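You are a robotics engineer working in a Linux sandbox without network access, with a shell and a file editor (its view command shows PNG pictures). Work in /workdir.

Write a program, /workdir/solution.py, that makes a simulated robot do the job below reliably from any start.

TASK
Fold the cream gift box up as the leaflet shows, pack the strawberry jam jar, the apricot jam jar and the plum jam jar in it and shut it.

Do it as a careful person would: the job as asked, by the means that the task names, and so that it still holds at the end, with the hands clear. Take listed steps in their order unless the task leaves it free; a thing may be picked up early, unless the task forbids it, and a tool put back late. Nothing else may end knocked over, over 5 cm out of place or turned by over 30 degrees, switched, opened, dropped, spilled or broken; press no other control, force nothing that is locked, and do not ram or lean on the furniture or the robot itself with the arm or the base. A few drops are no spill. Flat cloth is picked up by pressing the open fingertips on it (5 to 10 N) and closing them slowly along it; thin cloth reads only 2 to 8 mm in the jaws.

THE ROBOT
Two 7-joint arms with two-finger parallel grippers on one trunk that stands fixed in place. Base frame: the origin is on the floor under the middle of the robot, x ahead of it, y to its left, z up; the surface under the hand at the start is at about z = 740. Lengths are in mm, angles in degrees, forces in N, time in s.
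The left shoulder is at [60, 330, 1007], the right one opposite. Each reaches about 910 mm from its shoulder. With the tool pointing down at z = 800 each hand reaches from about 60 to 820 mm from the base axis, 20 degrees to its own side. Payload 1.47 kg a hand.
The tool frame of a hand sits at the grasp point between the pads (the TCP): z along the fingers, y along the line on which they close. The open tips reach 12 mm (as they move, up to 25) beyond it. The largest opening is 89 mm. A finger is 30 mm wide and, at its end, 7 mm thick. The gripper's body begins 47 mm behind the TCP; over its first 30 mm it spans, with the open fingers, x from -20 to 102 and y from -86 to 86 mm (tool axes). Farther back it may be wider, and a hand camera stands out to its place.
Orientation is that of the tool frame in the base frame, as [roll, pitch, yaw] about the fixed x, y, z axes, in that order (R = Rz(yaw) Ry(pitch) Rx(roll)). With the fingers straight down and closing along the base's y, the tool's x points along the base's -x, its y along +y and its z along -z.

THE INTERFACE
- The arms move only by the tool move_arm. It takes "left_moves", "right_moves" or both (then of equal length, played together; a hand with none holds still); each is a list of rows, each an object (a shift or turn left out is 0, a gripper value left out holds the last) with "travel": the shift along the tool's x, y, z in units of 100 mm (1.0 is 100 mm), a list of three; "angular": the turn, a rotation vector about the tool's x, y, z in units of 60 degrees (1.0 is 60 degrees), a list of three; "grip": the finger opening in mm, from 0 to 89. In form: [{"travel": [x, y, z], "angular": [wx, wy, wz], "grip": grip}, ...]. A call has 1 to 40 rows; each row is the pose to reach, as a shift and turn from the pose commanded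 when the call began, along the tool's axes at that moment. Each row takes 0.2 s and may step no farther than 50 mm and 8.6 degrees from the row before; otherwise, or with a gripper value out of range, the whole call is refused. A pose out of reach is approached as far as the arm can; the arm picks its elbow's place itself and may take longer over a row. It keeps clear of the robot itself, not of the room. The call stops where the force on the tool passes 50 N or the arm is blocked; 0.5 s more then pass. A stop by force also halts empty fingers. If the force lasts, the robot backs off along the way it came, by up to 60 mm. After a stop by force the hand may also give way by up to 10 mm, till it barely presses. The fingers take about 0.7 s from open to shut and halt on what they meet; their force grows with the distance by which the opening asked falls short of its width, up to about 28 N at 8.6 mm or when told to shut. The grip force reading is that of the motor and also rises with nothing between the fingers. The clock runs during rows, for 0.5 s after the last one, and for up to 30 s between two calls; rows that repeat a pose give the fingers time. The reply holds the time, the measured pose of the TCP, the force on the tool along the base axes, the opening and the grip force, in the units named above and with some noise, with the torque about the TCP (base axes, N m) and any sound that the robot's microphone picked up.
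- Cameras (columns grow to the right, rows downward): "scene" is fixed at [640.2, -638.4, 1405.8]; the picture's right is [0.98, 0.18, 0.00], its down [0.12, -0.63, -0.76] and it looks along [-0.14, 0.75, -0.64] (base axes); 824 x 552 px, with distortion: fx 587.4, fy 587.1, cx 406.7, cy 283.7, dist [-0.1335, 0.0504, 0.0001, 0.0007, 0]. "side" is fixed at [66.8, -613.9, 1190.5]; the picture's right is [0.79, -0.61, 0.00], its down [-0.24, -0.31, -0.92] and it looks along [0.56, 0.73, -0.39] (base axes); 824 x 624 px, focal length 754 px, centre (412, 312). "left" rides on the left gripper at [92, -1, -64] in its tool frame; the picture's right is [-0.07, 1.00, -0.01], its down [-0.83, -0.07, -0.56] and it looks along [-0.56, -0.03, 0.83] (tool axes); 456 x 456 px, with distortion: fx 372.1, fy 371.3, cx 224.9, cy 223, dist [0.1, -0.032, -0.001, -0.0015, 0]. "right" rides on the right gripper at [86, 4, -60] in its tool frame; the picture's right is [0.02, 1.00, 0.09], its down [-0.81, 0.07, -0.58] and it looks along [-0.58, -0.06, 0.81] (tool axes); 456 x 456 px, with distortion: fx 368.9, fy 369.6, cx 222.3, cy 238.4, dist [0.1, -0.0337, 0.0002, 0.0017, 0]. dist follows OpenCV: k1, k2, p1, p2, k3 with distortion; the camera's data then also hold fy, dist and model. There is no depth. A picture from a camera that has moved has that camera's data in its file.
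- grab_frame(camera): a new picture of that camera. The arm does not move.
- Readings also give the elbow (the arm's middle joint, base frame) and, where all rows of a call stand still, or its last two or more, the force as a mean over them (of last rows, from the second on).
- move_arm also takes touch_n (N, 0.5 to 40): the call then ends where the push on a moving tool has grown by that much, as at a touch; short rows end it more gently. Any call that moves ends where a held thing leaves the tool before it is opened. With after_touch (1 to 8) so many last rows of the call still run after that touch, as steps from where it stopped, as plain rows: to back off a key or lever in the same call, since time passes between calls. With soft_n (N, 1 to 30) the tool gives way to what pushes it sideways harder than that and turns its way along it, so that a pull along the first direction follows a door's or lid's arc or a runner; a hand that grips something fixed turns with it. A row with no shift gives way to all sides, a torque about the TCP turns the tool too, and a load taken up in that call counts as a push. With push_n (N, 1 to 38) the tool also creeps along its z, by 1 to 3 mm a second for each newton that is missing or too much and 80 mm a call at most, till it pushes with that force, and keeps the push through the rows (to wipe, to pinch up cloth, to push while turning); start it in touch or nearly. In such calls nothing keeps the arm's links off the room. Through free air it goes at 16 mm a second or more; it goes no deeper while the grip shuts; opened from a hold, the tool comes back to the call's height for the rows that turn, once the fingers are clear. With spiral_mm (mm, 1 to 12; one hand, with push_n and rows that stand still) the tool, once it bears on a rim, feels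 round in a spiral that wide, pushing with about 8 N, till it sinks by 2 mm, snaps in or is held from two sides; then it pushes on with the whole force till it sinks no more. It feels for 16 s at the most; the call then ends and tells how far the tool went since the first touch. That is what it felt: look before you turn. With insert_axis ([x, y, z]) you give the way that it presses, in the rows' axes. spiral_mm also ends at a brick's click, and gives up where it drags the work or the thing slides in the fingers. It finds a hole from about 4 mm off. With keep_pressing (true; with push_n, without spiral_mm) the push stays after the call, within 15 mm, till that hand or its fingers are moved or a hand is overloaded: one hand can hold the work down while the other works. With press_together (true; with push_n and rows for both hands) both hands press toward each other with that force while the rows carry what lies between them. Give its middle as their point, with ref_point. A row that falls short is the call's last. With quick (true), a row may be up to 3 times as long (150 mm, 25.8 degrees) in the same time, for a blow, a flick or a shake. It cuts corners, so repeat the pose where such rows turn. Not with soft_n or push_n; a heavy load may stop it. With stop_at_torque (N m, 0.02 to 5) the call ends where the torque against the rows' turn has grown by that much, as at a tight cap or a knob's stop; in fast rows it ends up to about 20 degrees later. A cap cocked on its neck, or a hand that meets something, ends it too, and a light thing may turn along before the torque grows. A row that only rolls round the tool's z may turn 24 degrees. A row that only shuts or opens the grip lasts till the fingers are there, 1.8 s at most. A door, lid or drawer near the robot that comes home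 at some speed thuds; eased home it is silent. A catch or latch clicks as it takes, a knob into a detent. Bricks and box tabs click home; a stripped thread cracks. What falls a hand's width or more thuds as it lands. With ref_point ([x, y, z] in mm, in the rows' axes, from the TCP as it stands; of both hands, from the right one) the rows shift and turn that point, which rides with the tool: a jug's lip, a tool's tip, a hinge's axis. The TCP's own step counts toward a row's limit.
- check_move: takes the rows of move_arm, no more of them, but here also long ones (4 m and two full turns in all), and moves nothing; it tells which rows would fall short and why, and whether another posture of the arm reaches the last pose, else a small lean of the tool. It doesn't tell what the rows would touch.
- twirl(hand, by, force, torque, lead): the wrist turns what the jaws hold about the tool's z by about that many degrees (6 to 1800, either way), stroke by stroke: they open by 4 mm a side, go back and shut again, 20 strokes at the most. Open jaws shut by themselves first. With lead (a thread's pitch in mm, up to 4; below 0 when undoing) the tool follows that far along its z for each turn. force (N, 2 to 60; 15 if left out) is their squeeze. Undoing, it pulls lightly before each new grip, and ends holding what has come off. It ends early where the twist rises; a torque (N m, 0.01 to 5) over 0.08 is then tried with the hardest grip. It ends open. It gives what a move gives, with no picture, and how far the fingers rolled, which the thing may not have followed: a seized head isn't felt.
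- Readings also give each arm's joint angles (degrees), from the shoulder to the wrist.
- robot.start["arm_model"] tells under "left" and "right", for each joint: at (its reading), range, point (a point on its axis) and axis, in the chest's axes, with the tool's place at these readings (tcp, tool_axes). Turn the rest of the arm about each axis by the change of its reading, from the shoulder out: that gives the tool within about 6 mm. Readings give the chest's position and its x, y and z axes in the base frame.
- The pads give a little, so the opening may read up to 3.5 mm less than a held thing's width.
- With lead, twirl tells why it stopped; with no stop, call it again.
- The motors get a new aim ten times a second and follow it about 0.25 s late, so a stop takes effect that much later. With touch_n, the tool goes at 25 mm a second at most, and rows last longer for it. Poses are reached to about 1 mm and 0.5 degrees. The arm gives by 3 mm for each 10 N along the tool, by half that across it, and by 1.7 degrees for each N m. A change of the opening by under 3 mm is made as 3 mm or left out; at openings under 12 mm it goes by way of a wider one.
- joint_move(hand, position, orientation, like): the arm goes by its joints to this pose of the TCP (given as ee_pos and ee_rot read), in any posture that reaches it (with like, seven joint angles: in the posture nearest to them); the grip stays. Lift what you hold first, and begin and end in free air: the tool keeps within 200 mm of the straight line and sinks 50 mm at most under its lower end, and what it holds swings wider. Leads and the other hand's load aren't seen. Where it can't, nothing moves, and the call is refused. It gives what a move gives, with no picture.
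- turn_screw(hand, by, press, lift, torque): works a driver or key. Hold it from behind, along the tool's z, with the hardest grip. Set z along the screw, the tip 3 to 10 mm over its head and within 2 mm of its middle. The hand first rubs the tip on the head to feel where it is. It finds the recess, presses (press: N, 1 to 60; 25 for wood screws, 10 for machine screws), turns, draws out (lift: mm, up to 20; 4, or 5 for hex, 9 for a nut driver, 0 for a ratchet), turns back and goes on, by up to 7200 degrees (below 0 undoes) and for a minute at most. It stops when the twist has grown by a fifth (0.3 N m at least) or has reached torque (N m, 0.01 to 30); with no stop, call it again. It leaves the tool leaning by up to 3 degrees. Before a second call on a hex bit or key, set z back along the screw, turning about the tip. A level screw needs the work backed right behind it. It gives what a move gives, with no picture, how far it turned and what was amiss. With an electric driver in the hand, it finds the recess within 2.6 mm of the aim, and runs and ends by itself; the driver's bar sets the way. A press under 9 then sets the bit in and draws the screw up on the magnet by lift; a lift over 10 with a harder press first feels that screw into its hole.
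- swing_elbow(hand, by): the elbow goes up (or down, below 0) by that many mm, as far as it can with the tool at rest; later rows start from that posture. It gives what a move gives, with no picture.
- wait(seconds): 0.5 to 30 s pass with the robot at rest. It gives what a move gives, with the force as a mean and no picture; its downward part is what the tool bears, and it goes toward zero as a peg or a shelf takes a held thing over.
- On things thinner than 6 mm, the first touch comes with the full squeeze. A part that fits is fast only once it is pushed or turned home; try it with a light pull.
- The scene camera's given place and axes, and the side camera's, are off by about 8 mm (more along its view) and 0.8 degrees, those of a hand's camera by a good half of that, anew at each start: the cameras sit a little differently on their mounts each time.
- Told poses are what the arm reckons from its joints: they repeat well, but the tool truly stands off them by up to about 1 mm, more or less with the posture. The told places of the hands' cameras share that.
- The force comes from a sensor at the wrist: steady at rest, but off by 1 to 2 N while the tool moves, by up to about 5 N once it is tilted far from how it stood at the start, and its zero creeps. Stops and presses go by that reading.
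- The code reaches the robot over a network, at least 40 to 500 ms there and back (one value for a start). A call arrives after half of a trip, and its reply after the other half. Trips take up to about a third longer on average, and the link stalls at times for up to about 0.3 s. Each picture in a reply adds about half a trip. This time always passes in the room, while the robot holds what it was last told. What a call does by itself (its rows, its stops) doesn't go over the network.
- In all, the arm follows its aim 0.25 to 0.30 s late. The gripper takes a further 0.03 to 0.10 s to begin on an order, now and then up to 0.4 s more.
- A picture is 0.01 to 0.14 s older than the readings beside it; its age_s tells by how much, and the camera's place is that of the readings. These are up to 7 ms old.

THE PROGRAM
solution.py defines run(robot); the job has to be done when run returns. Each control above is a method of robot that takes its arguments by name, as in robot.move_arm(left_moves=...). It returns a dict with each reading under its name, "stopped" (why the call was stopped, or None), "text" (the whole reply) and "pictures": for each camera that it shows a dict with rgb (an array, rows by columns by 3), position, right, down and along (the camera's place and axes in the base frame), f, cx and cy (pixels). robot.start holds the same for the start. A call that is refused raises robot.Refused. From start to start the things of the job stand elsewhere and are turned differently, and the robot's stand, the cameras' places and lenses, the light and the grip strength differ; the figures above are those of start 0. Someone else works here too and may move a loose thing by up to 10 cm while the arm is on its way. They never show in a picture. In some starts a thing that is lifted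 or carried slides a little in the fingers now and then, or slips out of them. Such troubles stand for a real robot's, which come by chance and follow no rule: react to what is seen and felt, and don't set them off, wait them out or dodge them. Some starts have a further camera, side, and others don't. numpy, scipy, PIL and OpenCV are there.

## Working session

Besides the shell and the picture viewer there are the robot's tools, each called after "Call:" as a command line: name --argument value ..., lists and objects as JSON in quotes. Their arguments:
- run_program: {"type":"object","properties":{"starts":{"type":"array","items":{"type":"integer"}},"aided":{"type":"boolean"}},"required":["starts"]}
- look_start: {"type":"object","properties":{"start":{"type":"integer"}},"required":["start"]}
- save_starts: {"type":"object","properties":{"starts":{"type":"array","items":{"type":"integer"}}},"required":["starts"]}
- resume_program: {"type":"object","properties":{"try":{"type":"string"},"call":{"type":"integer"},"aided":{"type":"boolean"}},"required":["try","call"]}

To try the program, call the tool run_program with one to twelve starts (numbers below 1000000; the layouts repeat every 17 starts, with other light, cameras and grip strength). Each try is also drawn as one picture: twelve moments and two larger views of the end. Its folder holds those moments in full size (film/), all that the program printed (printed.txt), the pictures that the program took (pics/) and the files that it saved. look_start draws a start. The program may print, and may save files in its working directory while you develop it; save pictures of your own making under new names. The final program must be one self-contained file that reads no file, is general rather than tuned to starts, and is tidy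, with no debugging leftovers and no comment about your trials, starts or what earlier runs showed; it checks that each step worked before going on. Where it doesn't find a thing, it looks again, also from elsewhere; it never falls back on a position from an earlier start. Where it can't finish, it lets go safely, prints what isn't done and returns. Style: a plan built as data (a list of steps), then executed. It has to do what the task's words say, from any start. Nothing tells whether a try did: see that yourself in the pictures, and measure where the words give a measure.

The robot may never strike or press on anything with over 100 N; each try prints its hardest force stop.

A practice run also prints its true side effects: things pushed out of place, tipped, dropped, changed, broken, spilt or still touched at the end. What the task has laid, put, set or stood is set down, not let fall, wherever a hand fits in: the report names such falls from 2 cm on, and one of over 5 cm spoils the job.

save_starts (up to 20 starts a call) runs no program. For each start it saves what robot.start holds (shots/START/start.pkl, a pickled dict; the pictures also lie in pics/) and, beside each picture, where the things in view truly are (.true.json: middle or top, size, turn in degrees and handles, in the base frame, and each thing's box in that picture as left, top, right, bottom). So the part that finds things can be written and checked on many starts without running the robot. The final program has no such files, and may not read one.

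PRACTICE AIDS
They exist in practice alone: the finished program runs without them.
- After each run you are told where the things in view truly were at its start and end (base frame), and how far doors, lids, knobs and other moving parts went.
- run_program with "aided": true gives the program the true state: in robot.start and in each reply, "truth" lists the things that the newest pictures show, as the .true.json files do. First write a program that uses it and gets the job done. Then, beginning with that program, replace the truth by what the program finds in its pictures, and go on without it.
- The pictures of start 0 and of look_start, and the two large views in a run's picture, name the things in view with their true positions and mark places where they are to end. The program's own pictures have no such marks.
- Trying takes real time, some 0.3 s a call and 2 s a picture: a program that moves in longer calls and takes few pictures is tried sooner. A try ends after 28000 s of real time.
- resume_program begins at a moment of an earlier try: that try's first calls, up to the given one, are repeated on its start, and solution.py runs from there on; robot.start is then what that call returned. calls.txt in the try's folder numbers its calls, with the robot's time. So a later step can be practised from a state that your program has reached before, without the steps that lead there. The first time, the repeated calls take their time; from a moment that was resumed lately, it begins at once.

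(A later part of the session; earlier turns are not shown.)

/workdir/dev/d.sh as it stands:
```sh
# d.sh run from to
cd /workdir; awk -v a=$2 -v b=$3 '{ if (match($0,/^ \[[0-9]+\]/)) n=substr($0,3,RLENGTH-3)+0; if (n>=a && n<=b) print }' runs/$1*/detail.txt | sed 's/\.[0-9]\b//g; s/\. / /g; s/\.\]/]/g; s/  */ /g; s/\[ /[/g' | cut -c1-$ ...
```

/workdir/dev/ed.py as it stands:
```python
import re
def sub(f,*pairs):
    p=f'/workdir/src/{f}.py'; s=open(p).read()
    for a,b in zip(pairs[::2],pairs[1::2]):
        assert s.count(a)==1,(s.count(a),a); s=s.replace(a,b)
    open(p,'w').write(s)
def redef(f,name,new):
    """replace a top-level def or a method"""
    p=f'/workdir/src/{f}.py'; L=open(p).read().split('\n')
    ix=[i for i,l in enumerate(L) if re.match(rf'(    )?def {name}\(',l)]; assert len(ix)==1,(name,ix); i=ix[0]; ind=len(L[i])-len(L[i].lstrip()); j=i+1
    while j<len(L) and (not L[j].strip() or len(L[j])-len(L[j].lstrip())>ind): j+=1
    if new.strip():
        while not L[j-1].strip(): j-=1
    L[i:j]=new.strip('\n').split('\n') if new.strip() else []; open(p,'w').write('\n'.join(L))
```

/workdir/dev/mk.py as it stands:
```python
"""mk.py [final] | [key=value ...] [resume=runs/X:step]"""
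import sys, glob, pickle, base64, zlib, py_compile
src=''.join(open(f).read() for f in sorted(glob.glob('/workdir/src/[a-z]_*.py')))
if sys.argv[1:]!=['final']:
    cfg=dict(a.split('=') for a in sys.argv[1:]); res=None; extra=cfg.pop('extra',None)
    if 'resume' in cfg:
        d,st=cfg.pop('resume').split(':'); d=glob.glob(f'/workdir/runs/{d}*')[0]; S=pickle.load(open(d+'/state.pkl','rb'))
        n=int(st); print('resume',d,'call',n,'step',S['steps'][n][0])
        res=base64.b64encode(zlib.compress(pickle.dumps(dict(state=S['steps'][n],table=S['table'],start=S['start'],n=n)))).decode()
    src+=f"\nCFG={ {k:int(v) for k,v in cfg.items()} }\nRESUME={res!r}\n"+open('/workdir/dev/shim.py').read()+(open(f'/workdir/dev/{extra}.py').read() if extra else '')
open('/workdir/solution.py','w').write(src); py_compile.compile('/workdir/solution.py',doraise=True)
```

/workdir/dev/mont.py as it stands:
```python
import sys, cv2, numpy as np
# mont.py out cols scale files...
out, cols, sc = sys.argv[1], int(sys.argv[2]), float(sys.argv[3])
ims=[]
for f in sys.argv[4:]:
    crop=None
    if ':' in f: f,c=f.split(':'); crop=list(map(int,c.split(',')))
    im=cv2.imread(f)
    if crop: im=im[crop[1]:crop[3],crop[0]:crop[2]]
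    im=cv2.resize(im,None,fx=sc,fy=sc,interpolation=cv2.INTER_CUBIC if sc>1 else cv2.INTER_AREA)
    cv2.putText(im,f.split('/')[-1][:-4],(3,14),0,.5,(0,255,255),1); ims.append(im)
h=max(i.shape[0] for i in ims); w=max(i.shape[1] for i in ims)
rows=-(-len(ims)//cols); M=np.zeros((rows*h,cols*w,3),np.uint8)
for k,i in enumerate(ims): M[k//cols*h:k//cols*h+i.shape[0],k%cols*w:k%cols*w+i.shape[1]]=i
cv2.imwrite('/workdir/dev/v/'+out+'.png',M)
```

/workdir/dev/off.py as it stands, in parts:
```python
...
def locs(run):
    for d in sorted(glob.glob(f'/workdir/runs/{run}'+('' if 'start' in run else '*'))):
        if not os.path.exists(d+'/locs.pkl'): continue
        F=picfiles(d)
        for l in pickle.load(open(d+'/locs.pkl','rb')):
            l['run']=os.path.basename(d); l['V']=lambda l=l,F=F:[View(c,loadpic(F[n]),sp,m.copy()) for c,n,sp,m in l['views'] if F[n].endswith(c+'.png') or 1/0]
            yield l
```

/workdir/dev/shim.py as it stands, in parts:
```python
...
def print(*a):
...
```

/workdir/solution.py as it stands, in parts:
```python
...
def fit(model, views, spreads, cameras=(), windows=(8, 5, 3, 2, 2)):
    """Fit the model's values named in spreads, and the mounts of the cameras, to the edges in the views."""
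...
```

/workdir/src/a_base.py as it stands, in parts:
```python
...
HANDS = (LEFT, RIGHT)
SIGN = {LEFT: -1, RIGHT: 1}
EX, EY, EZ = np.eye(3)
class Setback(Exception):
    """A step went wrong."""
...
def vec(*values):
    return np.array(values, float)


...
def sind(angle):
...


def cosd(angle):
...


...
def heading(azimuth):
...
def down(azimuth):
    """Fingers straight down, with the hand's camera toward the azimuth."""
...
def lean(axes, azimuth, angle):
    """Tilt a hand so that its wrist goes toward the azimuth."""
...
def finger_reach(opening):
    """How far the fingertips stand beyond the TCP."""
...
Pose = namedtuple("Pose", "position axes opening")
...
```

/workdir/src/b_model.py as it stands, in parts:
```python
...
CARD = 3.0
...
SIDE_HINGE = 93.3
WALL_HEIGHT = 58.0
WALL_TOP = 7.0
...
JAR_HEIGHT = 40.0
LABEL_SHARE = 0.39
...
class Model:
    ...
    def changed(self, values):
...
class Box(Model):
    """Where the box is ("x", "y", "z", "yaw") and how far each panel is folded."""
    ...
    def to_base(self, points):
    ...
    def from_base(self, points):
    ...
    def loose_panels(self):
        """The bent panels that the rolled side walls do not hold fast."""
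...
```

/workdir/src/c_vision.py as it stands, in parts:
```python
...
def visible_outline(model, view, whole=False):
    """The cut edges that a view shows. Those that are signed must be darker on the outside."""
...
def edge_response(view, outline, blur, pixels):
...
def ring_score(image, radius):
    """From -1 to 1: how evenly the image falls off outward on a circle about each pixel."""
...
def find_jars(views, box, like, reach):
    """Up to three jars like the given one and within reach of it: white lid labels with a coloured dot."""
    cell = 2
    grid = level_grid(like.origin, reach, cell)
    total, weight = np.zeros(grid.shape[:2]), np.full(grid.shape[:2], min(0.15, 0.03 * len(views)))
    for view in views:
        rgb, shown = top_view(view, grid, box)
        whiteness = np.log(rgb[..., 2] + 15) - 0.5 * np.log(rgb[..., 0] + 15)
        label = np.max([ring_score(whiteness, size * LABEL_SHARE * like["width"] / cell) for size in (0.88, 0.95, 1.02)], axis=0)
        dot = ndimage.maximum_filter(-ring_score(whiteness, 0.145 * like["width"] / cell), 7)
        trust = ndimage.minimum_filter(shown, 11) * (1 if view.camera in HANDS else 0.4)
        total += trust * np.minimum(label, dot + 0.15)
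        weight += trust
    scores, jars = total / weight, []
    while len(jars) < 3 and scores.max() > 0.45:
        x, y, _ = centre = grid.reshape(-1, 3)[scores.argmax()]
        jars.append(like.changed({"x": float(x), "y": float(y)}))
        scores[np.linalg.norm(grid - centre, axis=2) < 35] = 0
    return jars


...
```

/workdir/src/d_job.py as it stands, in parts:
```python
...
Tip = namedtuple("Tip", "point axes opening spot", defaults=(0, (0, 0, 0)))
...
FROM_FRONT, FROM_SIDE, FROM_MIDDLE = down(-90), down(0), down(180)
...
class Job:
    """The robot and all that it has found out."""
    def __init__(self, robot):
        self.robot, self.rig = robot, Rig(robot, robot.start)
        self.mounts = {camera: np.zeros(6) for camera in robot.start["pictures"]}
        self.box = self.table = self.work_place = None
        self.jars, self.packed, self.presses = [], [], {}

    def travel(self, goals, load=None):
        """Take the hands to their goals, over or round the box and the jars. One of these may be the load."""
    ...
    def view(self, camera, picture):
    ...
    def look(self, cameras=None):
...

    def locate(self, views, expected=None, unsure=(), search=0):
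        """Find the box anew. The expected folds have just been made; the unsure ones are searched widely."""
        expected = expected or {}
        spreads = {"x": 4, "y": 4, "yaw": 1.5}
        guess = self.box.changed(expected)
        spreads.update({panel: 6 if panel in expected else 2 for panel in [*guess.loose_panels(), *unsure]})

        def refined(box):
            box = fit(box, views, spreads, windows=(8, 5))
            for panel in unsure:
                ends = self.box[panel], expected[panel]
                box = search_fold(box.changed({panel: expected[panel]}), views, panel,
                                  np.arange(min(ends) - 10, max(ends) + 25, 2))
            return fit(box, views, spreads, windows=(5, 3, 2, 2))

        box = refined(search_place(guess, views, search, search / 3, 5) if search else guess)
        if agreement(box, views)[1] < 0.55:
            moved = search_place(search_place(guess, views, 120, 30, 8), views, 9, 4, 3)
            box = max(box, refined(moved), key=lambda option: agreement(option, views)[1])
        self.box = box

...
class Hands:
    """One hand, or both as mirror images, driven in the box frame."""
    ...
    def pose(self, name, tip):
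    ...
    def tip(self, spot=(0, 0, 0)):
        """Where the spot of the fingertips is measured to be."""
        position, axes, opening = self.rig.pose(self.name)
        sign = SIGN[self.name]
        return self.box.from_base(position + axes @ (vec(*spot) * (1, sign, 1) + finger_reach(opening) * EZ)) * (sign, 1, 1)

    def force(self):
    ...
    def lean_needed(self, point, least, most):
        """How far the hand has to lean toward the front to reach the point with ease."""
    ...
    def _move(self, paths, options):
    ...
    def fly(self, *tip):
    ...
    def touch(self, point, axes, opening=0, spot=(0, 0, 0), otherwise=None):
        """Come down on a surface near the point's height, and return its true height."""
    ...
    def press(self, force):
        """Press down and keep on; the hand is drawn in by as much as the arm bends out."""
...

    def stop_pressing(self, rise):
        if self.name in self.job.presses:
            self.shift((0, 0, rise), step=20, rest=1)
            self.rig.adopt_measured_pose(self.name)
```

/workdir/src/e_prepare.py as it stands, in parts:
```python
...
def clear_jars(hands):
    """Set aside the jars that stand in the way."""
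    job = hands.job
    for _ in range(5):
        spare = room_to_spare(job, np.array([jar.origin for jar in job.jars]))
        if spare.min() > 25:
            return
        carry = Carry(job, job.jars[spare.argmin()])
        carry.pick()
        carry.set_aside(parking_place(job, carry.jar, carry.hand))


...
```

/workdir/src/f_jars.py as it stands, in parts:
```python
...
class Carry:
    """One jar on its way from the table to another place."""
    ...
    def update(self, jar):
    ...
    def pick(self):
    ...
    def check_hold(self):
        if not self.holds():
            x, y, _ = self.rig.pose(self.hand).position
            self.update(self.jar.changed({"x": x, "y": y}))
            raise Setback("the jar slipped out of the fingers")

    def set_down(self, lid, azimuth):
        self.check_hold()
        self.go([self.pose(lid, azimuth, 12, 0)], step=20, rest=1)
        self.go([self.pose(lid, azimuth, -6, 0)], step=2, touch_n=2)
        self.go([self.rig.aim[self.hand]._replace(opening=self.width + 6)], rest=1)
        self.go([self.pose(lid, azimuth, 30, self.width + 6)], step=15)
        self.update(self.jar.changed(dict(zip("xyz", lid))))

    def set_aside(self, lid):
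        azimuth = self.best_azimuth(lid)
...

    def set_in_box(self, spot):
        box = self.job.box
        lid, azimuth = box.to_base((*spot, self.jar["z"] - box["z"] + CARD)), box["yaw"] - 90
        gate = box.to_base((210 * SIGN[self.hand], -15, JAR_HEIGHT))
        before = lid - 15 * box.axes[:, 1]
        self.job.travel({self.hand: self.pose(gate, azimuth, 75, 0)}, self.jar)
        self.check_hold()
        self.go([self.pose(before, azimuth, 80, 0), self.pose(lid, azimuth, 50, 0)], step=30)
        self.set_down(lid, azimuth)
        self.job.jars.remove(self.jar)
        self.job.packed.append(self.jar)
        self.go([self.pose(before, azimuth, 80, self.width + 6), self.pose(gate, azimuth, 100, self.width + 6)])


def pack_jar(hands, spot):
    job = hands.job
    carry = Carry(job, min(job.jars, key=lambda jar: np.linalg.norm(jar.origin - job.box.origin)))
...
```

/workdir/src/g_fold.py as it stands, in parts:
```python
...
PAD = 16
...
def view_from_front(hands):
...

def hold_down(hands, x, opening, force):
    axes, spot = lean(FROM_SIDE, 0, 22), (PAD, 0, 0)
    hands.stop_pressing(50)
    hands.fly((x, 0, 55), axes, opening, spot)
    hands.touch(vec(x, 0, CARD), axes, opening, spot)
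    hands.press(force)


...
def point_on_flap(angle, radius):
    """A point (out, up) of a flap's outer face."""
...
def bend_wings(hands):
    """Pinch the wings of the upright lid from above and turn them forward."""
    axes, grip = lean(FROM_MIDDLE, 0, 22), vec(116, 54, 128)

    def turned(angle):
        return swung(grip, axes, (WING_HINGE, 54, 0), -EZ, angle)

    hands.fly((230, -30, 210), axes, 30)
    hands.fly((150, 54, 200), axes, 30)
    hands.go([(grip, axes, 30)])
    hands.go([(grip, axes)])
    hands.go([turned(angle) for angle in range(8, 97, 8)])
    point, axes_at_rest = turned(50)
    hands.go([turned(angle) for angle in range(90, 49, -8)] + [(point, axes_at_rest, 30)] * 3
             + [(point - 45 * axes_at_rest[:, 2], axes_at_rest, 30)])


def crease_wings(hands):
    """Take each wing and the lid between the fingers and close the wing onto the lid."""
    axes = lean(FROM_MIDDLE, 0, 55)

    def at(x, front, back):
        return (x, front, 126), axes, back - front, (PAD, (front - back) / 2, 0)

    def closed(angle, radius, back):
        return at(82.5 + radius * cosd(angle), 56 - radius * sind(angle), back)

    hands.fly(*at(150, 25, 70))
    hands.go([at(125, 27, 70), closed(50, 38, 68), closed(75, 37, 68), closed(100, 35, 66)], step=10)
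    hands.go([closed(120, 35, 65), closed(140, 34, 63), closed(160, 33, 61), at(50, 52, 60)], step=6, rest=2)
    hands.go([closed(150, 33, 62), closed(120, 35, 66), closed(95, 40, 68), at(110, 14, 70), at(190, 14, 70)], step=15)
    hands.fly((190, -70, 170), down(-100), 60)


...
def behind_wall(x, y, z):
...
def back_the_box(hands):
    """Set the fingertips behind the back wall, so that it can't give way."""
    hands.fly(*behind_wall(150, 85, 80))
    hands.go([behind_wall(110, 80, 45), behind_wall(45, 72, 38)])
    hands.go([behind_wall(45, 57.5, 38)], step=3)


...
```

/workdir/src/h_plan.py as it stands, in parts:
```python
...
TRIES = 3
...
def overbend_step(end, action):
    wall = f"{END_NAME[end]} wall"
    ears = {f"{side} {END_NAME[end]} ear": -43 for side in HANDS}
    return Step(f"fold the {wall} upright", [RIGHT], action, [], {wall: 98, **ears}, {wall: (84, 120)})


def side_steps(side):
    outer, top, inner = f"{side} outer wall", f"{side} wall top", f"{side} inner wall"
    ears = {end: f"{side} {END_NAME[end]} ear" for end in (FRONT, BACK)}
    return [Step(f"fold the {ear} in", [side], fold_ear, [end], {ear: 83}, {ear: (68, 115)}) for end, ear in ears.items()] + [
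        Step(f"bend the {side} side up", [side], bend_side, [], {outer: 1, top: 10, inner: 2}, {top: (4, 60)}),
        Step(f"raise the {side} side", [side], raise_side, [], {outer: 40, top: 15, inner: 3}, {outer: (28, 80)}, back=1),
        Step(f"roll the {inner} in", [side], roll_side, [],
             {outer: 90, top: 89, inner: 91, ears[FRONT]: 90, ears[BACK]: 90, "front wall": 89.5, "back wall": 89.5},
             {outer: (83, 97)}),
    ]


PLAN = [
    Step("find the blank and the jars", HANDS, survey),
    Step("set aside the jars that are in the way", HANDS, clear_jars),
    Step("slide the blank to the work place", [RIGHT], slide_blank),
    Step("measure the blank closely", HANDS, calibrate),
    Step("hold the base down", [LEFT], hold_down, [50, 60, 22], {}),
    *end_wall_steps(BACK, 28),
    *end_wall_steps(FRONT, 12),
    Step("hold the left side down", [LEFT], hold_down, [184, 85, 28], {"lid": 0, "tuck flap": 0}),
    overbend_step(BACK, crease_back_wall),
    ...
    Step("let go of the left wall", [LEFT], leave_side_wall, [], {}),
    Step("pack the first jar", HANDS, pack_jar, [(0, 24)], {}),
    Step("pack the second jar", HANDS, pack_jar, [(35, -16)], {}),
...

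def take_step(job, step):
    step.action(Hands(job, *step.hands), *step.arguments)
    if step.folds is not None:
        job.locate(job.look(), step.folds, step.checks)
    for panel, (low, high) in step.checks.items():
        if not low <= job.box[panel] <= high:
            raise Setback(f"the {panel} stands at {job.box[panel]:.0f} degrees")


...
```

```bash
cd /workdir && python3 dev/mont.py out 1 0.9 runs/061_start0/film.png:0,400,1280,1000; sh dev/d.sh 061 483 497 330 | sed 's/\(lfe\|lbe\|liw\|low\|lwt\|rbe\|rfe\|riw\|row\|rwt\)=-*[0-9]* //g'
```

```text
 [483] 811 | l [41 73 37] F[-2 -1 2] g0 |*r [-35 62 221] F[-0 0 0] g50 bw=90 fw=89 llw=90 rlw=91 tf=44 @461,-15,740/-90/0
 [484] 815 | l [41 73 37] F[-2 -1 2] g0 |*r [-35 -7 133 ] F[0 -1 4] g50 bw=91 fw=89 llw=90 l=34 rlw=91 tf=74 @461,-15,740/-90/0
 [485] 817 | l [42 73 37] F[-2 0 2] g0 |*r [-36 -18 118] F[-0 -2 4] g46 bw=91 fw=89 llw=90 l=46 rlw=91 tf=82 @462,-14,740/-90/0
 [486] 819 | l [41 73 37] F[-2 1 1] g0 |*r [-36 -26 102] F[-1 -4 3] g42 bw=91 fw=89 llw=90 l=56 rlw=91 tf=94 @463,-14,740/-90/0
 [487] 821 | l [42 74 38 ] F[-2 2 2] g0 |*r [-36 -27 92] F[-0 -4 3] g38 bw=91 fw=89 llw=90 l=62 rlw=91 tf=104 @464,-14,740/-90/0
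 [488] 822 | l [42 74 37] F[-2 2 2] g0 |*r [-36 -30 83] F[0 -5 2] g35 bw=91 fw=89 llw=90 l=68 rlw=91 tf=108 @464,-14,740/-90/0
 [489] 824 | l [42 74 37] F[-2 2 2] g0 |*r [-36 -33 74] F[-0 -4 2] g35 bw=91 fw=89 llw=90 l=74 rlw=91 tf=104 @464,-14,740/-90/0
 [490] 826 | l [42 74 37] F[-2 2 2] g0 |*r [-36 -35 70] F[0 -3 4] g41 bw=91 fw=90 llw=90 l=75 rlw=91 tf=101 @464,-14,740/-90/0
 [491] 827 | l [41 72 37] F[-2 -0 2] g0 |*r [-34 -37 70] F[-0 -0 0] g48 bw=91 fw=90 llw=90 l=74 rlw=91 tf=101 @462,-14,740/-90/0
 [492] 828 | l [41 73 37] F[-2 -1 2] g0 |*r [-35 -40 72] F[-0 1 2] g48 bw=91 fw=90 llw=90 l=77 rlw=91 tf=100 @462,-14,740/-90/0
 [493] 830 | l [41 73 37] F[-2 -1 2] g0 |*r [-35 -41 69] F[-0 -0 3 ] g48 bw=91 fw=90 llw=90 l=84 rlw=91 tf=95 @462,-14,740/-90/0
 [494] 831 | l [41 73 37] F[-2 -1 2] g0 |*r [-35 -41 63] F[-0 -0 2] g48 bw=91 fw=89 llw=90 l=90 rlw=91 tf=90 @462,-14,740/-90/0
 [495] 834 | l [41 73 37] F[-2 -0 2] g0 |*r [-35 -41 103] F[-0 -0 0] g48 bw=91 fw=89 llw=90 l=90 tf=90 @462,-14,740/-90/0
 [496] 835 | l [41 73 37] F[-2 -0 2] g0 |*r [-35 -42 193 ] F[-0 0 0 ] g48 bw=91 fw=89 llw=90 l=90 rlw=91 tf=90 @462,-14,740/-90/0
 [497] 838 | l [41 72 37] F[-2 -0 2] g0 |*r [110 -70 150] F[-0 0 0] g61 bw=91 fw=89 llw=90 l=90 tf=90 @462,-14,740/-90/0
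```

View /workdir/dev/v/out.png

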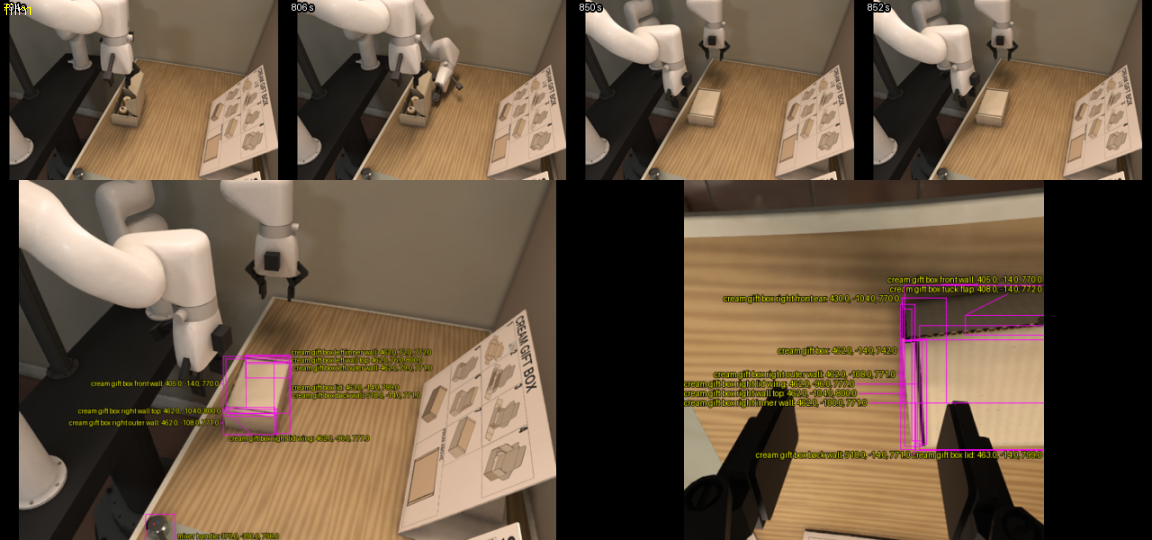

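```bash
cd /workdir/dev && cat > t15.py <<'EOF'
from off import *
def short(k): return ''.join(w[0] for w in k.split())
def sc_old(v,o,mv): return np.sum(edge_response(v,o,1,o.pixels)-.1)
def mk(th,tol,unsigned=False,wfix=1):
    def f(v,o,mv):
        t=np.clip(tol*v.picture['f']/np.linalg.norm(o.points-v.eye,axis=1),1,3)
        if unsigned: o=o._replace(signed=o.signed&False)
        r=edge_response(v,o,1,o.pixels+(np.linspace(-1,1,3)[:,None]*t)[...,None]*o.normals).max(0)
        return np.sum(r-th)*(1 if v.camera in HANDS else wfix)
    return f
VAR=dict(old=sc_old,t15=mk(.15,1),u20=mk(.2,1,True),u25=mk(.25,1,True),t15w=mk(.15,1,False,.5),u20w=mk(.2,1,True,.5))
print(list(VAR)); seen=set()
for run in sys.argv[1:]:
  for l in locs(run):
    key=(l['run'].split('_')[1],l['step'])
    if not l['unsure'] or key in seen: continue
    seen.add(key); V=l['V']()
    prior=Box(l['prior']); guess=prior.changed(l['expected']); sp={"x":4,"y":4,"yaw":1.5}; sp.update({p:6 if p in l['expected'] else 2 for p in [*guess.loose_panels(),*l['unsure']]})
    box=fit(guess,V,sp,windows=(8,5))
    for p in l['unsure']:
        tr=(l['truth'] or {}).get(p,l['expected'][p]); ends=prior[p],l['expected'][p]; A=np.arange(min(ends)-10,max(ends)+25,2); S={k:[] for k in VAR}
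        for a in A:
            f=box.changed({p:a}); O=[(v,visible_outline(f,v)) for v in V]
            for k,g in VAR.items(): S[k].append(sum(g(v,o,None) for v,o in O if len(o.index)))
        t=''
        for k in VAR:
            s=np.array(S[k]); t+=f' {s[abs(A-tr)<6].max()-s[abs(A-tr)>9].max():5.1f}'
        print(l['run'][2:3]+l['run'][9:],f'{short(p):4}{tr:4.0f}',t)
EOF
python3 t15.py 061 059 058 057 056 054 053 051 2>&1 | tail -50
```

```text
['old', 't15', 'u20', 'u25', 't15w', 'u20w']
10 row   90   27.3  17.2  -2.4   2.3  12.4  -0.4
10 llw   48    0.4   0.4   0.8   0.7   0.2   0.4
10 rlw   48   10.9   8.8   8.4   8.3   4.4   4.2
10 llw   90    7.3   4.7   4.6   4.9   4.4   4.2
10 rlw   91    9.8   7.9   5.8   5.7   3.5   2.4
10 tf    44   25.0  21.2  43.2  43.6  25.3  35.3
10 l     90    2.3  -0.9   1.8   4.4   3.6   4.5
10 l     90    3.0   6.9   6.4   5.1   6.9   6.3
90 low   90   16.3  14.3   3.4   4.9  13.3   3.3
90 rfe   82    4.9   8.2   3.5   4.3   8.7   3.6
90 rbe   83   10.2  13.3   8.9   8.8  12.8   8.2
90 rwt   10   50.3  41.9  23.5  23.6  27.1  15.5
90 row   45   19.4  23.9  -3.4   3.4  22.0   3.9
80 lbe   83   -1.8   2.7  10.8  10.8   4.3   9.9
80 lwt   14   44.2  32.1  25.9  25.8  22.6  16.7
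80 low   45   13.9   4.8   4.6   4.6   4.1   3.9
60 bw    84   20.7  28.1  17.3  19.0  14.1   8.7
60 lfe   85    1.1   6.3  10.3  10.4   6.1   8.4
40 rbe   18   50.0  44.1   8.5   8.9  28.4   5.9
40 bw    27  148.1 144.1 120.8 123.1  78.0  66.7
40 rfe   19   22.3  18.4   5.9   6.6  12.2   3.8
40 fw    31   47.7  42.2  19.3  21.4  23.7  13.2
40 bw    98   68.9  71.6  95.0  95.0  40.4  56.6
40 fw    96   30.3  22.7  -2.3  -1.4  15.1   4.4
30 fw     0   69.7  51.4  41.8  42.1  42.5  29.9
11 rbe   19   38.4  36.5   4.1   5.1  27.4   4.3
11 bw    26  124.9 106.8  68.7  69.4  53.4  34.7
11 rfe   21   38.8  26.8   4.1   5.4  18.8   3.5
13 rbe   20   41.1  36.5  11.8  12.9  24.4   7.9
13 bw    27  137.6 136.8 111.8 114.0  68.4  56.0
13 rfe   21   21.2  22.4   8.3   9.5  17.3   7.4
13 fw    42    8.5   9.7  -1.9   0.9   4.9  -0.9
```

```bash
cd /workdir/dev && python3 - <<'EOF'
s=open('t15.py').read()
s=s.replace("VAR=dict(old","""def hy(th,k,wfix=1,tolly=0):
    def f(v,o,mv):
        ly=o.points[:,2]<Z+4
        t=np.clip(v.picture['f']/np.linalg.norm(o.points-v.eye,axis=1),1,3)*np.where(ly,tolly,1)
        px=o.pixels+(np.linspace(-1,1,3)[:,None]*t)[...,None]*o.normals
        r=edge_response(v,o,1,px).max(0); u=edge_response(v,o._replace(signed=o.signed&ly),1,px).max(0)
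        return np.sum(np.maximum(r,k*u)-th)*(1 if v.camera in HANDS else wfix)
    return f
VAR=dict(old=sc_old,a=hy(.15,.6),b=hy(.2,.6),c=hy(.2,.8),d=hy(.2,1),e=hy(.2,.7,.6,1),f=hy(.25,.7,.6,1))
VAR0=dict(old""").replace("V=l['V']()\n","V=l['V'](); Z=l['got']['z']\n")
open('t15.py','w').write(s)
EOF
python3 t15.py 061 059 058 057 056 054 053 051 2>&1 | awk 'NR==1 || $4<25 || $9<15'
```

```text
['old', 'a', 'b', 'c', 'd', 'e', 'f']
10 row   90   27.3  -1.2   4.7   0.6  -2.4   3.5   7.7
10 llw   48    0.4   0.4   0.3   0.3   0.8   0.2   0.2
10 rlw   48   10.9   7.3   7.2   7.8   8.4   4.5   4.4
10 llw   90    7.3   4.4   4.6   4.6   4.6   4.3   4.5
10 rlw   91    9.8   6.0   5.8   5.5   5.2   3.2   3.2
10 l     90    2.3  -0.8   1.8   1.8   1.8   4.0   5.2
10 l     90    3.0   9.4   8.1   8.2   8.4   6.2   5.1
90 low   90   16.3   4.8   6.6   4.7   3.4   5.2   6.9
90 rfe   82    4.9   7.6   7.7   7.6   7.5   8.0   8.0
90 rbe   83   10.2  10.9  10.9  10.7  11.0  10.2  10.2
90 row   45   19.4  15.6  17.5  16.4  14.7  13.6  13.5
80 lbe   83   -1.8   9.2   9.4  10.5  11.8   8.5   8.4
80 low   45   13.9   4.6   4.6   4.6   4.6   4.1   4.1
60 bw    84   20.7  14.5  17.0  15.2  14.2  11.7  13.3
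60 lfe   85    1.1   7.7   7.8   8.9  10.2   7.3   7.4
40 rfe   19   22.3  18.5  18.5  16.8  13.5  12.5  12.9
40 fw    96   30.3  12.6  12.5   8.3   4.5   7.3   7.0
13 rfe   21   21.2  17.4  18.2  16.3  14.2  12.9  13.6
13 fw    42    8.5  -0.7   1.0  -0.8  -1.4  -0.4   1.3
```

```bash
cd /workdir && cat > /tmp/e.py <<'EOF'
import sys; sys.path.insert(0,'/workdir/dev')
from ed import *
redef('c_vision','search_fold','''
def outline_support(model, view):
    """How well a view bears the outline out. Edges that are a little off or of the wrong sign count in part."""
    outline = visible_outline(model, view)
    if not len(outline.index):
        return 0
    slack = np.clip(view.picture["f"] / np.linalg.norm(outline.points - view.eye, axis=1), 1, 3)
    near = outline.pixels + np.outer((-1, 0, 1), slack)[..., None] * outline.normals
    loose = edge_response(view, outline._replace(signed=False), 1, near).max(axis=0)
    return np.sum(loose + 0.5 * edge_response(view, outline, 1, outline.pixels) - 0.3)


def search_fold(box, views, panel, angles):
    """The box with one panel at that of the angles at which its outline matches best."""
    def score(angle):
        folded = box.changed({panel: angle})
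        return sum(outline_support(folded, view) for view in views) - min(3, abs(angle - box[panel]) / 8)

    return box.changed({panel: max(angles, key=score)})
''')
sub('c_vision','''        label = np.max([ring_score(whiteness, size * LABEL_SHARE * like["width"] / cell) for size in (0.88, 0.95, 1.02)], axis=0)
''','''        radius = LABEL_SHARE * like["width"] / cell
        label = np.max([ring_score(whiteness, size * radius) for size in (0.88, 0.95, 1.02)], axis=0)
''')
sub('d_job','self.box = self.table = self.work_place = None','self.box = self.table = self.work_place = self.carry = None',
'''        sign = SIGN[self.name]
        return self.box.from_base(position + axes @ (vec(*spot) * (1, sign, 1) + finger_reach(opening) * EZ)) * (sign, 1, 1)
''','''        offset = vec(*spot) * (1, SIGN[self.name], 1) + finger_reach(opening) * EZ
        return self.box.from_base(position + axes @ offset) * (SIGN[self.name], 1, 1)
''','''    def stop_pressing(self, rise):''','''    def back_off(self):
        """Let go of what the hands pinch and draw them back."""
        poses = {name: self.rig.pose(name) for name in self.names}
        self._move({name: [pose._replace(opening=pose.opening + 10)] * 4 for name, pose in poses.items()}, {})
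        self._move({name: [Pose(position + 40 * (EZ - axes[:, 2]), axes, min(opening + 10, 89))]
                    for name, (position, axes, opening) in poses.items()}, dict(step=15))

    def stop_pressing(self, rise):''')
sub('g_fold','''def hold_down(hands, x, opening, force):
    axes, spot = lean(FROM_SIDE, 0, 22), (PAD, 0, 0)
    hands.stop_pressing(50)
    hands.fly((x, 0, 55), axes, opening, spot)
    hands.touch(vec(x, 0, CARD), axes, opening, spot)
    hands.press(force)
''','''def view_wings(hands):
    hands.fly((150, 25, 175), lean(FROM_MIDDLE, 0, 45), 50)


def hold_down(hands, x, opening, force):
    axes, spot = lean(FROM_SIDE, 0, 22), (PAD, 0, 0)
    hands.stop_pressing(50)
    hands.fly((x, 0, 55), axes, opening, spot)
    hands.touch(vec(x, 0, CARD), axes, opening, spot)
    hands.press(force)
    hands.job.locate(hands.job.look())
    if np.linalg.norm(hands.tip(spot)[:2] - (x, 0)) > 8:
        raise Setback("the blank has moved")
''','''             + [(point - 45 * axes_at_rest[:, 2], axes_at_rest, 30)])
''','''             + [(point - 45 * axes_at_rest[:, 2], axes_at_rest, 30)])
    view_wings(hands)
''','''at(110, 14, 70), at(190, 14, 70)], step=15)
    hands.fly((190, -70, 170), down(-100), 60)
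''','''at(110, 14, 70), at(130, 14, 70)], step=15)
    view_wings(hands)
''','hands.fly(*at(150, 25, 70))','hands.fly(*at(140, 25, 70))','behind_wall(45, 57.5, 38)','behind_wall(45, 55.5, 38)')
redef('g_fold','roll_side','''
def astride(hands, inner, outer, z):
    """The fingers on either side of a side wall, with their inner faces at those X."""
    tilt = hands.lean_needed((60, 0, 0), 0, 15)
    return Tip(((inner + outer) / 2, -4, z + PAD * sind(tilt)), lean(FROM_FRONT, -90, tilt), outer - inner)


def roll_over(hands):
    """Push the raised side upright and its inner wall on over the ears."""
    tilt = hands.lean_needed((60, 0, 0), 0, 15)

    def pushing(x, z, opening=56):
        axes = lean(down(np.interp(x, (90, 200), (-90, -115))), -90, tilt)
        return (x, -4, z), axes, opening, (0, opening / 2 + 5, 0)

    def raising(angle):
        return pushing(SIDE_HINGE + 102 * cosd(angle), 1.5 + 102 * sind(angle), np.interp(angle, (45, 85), (16, 56)))

    def rolling(outer, roll):
        top = WALL_HEIGHT * heading(outer)[:2] + WALL_TOP * heading(outer + roll / 2)[:2]
        return pushing(*(top + point_on_flap(outer + roll, 45) + (SIDE_HINGE, PAD * sind(tilt))))

    hands.fly(*pushing(215, 120, 16))
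    hands.go([pushing(215, 55, 16)] + [raising(angle) for angle in range(32, 93, 10)] + [rolling(87, 30)], step=20)
    hands.go([rolling(85, roll) for roll in (45, 60, 75, 90)], step=7)


def catch_sprung_side(hands):
    """Push a side that was rolled before upright with one finger, and bring the other down on its inner wall."""
    def at(x, z, tilt):
        return (x, -4, z), lean(astride(hands, 0, 0, 0).axes, 0, tilt), 50, (0, -25, 0)

    hands.fly(*at(165, 70, 45))
    hands.go([at(150, 46, 45), at(125, 46, 45), at(100, 50, 42), at(101, 52, 20)], step=10)


def roll_side(hands):
    """Roll the inner wall in, squeeze both walls together and press its tabs into their slots."""
    def go(places, **options):
        return hands.go([astride(hands, *place) for place in places], **options)

    rolled_before, clicks = hands.name in hands.job.rolled, hands.rig.clicks
    (catch_sprung_side if rolled_before else roll_over)(hands)
    hands.job.rolled.add(hands.name)
    if go([(51, 104, 61), (52, 102, 53), (53, 100, 46), (57, 98, 33), (60, 98, 25), (63, 98, 17)][rolled_before:],
          step=4, rest=1, touch_n=15):
        raise Setback("the inner wall jammed")
    go([(67, 97, 16), (71, 96, 17), (75, 95.5, 18), (79, 95, 19), (83, 95, 20), (89.8, 89.8, 20)], step=1, rest=4)
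    if not 7 < hands.rig.pose(hands.name).opening < 13:
        raise Setback("the inner wall did not come down")
    go([(89.8, 89.8, z) for z in (6, 6, 6, 14)], step=1.5, rest=1)
    go([(84.5, 99, 14)] * 5 + [(78, 102, z) for z in (18, 18, 80, 80)] + [(88, 88, 75)] * 3)
    go([(87, 87, 66), (87, 87, 49)], step=2, rest=1)
    go([(87, 87, 80)])
    if hands.rig.clicks == clicks and not rolled_before:
        raise Setback("the tabs did not click home")
    view_from_front(hands)
''')
sub('d_job','self.jars, self.packed, self.presses = [], [], {}','self.jars, self.packed, self.presses, self.rolled = [], [], {}, set()')
sub('e_prepare','''        carry = Carry(job, job.jars[spare.argmin()])
        carry.pick()
''','''        carry = take_jar(job, job.jars[spare.argmin()])
''')
redef('f_jars','pack_jar','''
def take_jar(job, jar):
    """Pick the jar up, unless one is still in the hand."""
    if not job.carry:
        carry = Carry(job, jar)
        carry.pick()
        job.carry = carry
    return job.carry


def pack_jar(hands, spot):
    job = hands.job
    take_jar(job, min(job.jars, key=lambda jar: np.linalg.norm(jar.origin - job.box.origin))).set_in_box(spot)
''')
sub('f_jars','''            self.update(self.jar.changed({"x": x, "y": y}))
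''','''            self.update(self.jar.changed({"x": x, "y": y}))
            self.job.carry = None
''','''        self.update(self.jar.changed(dict(zip("xyz", lid))))
''','''        self.update(self.jar.changed(dict(zip("xyz", lid))))
        self.job.carry = None
''')
redef('f_jars','set_in_box','''
    def set_in_box(self, spot):
        job = self.job
        gate = job.box.to_base((210 * SIGN[self.hand], -15, JAR_HEIGHT))
        job.travel({self.hand: self.pose(gate, job.box["yaw"] - 90, 20, 0)}, self.jar)
        job.locate(job.look())
        self.check_hold()
        lid, azimuth = job.box.to_base((*spot, self.jar["z"] - job.box["z"] + CARD)), job.box["yaw"] - 90
        before = lid - 15 * job.box.axes[:, 1]
        self.go([self.pose(gate, azimuth, 75, 0), self.pose(before, azimuth, 75, 0), self.pose(lid, azimuth, 50, 0)],
                step=30)
        self.set_down(lid, azimuth)
        job.jars.remove(self.jar)
        job.packed.append(self.jar)
        self.go([self.pose(before, azimuth, 80, self.width + 6), self.pose(gate, azimuth, 100, self.width + 6)])
''')
s=open('src/h_plan.py').read(); s=s[:s.index('def take_step')]+'''def faults(job, step):
    """Look at the box and list the step's folds that are not as they should be."""
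    if step.folds is not None:
        job.locate(job.look(), step.folds, step.checks)
    return [f"the {panel} stands at {job.box[panel]:.0f} degrees"
            for panel, (low, high) in step.checks.items() if not low <= job.box[panel] <= high]


def take_step(job, step):
    hands = Hands(job, *step.hands)
    step.action(hands, *step.arguments)
    if faults(job, step):
        view_from_above(hands)
        seen = faults(job, step)
        if seen:
            raise Setback(" and ".join(seen))


def recover(job, step):
    """Get the step's hands clear, renew the other hand's hold and see how the box stands now."""
    free = [hand for hand in step.hands if not (job.carry and job.carry.hand == hand)]
    if job.table:
        Hands(job, *free).back_off()
        for hand, force in list(job.presses.items()):
            Hands(job, hand).press(force)
        view_from_above(Hands(job, *free))
        faults(job, step._replace(folds=step.folds or {}))


def let_go(job):
    """Put back a jar that is still in the hand and take both hands off the box."""
    if job.carry:
        job.carry.set_aside(job.carry.jar.origin)
    for hand in HANDS:
        Hands(job, hand).back_off()


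def attempt(action, job, *arguments):
    """Run an action and return what went wrong, or None."""
    try:
        action(job, *arguments)
    except (Setback, job.robot.Refused) as trouble:
        return trouble
    return None


def run(robot):
    job, index, failures = Job(robot), 0, [0] * len(PLAN)
    while index < len(PLAN):
        step = PLAN[index]
        trouble = attempt(take_step, job, step)
        if trouble is None:
            index += 1
            continue
        print(f"Could not {step.name}: {trouble}.")
        failures[index] += 1
        if failures[index] == TRIES:
            attempt(let_go, job)
            print("Not done:", "; ".join(step.name for step in PLAN[index:]) + ".")
            return
        attempt(recover, job, step)
        index -= step.back
    print("The box is folded, packed and shut.")
'''
open('src/h_plan.py','w').write(s)
sub('h_plan','hold_down, [50, 60, 22], {})','hold_down, [50, 60, 22], back=2)','hold_down, [184, 85, 28], {"lid": 0, "tuck flap": 0})','hold_down, [184, 85, 28])',
'{wall: 98, **ears}','{wall: 98, "lid": 0, **ears}')
sub('g_fold','def view_wings(hands):','''def view_from_above(hands):
    hands.fly((200, -20, 190), down(-20), 89)


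def view_wings(hands):''')
EOF
python3 /tmp/e.py && python3 dev/names.py | grep -v "unused local"; python3 dev/mk.py
```

```text
unused set()
unused methods []
long lines [871, 1607]
```

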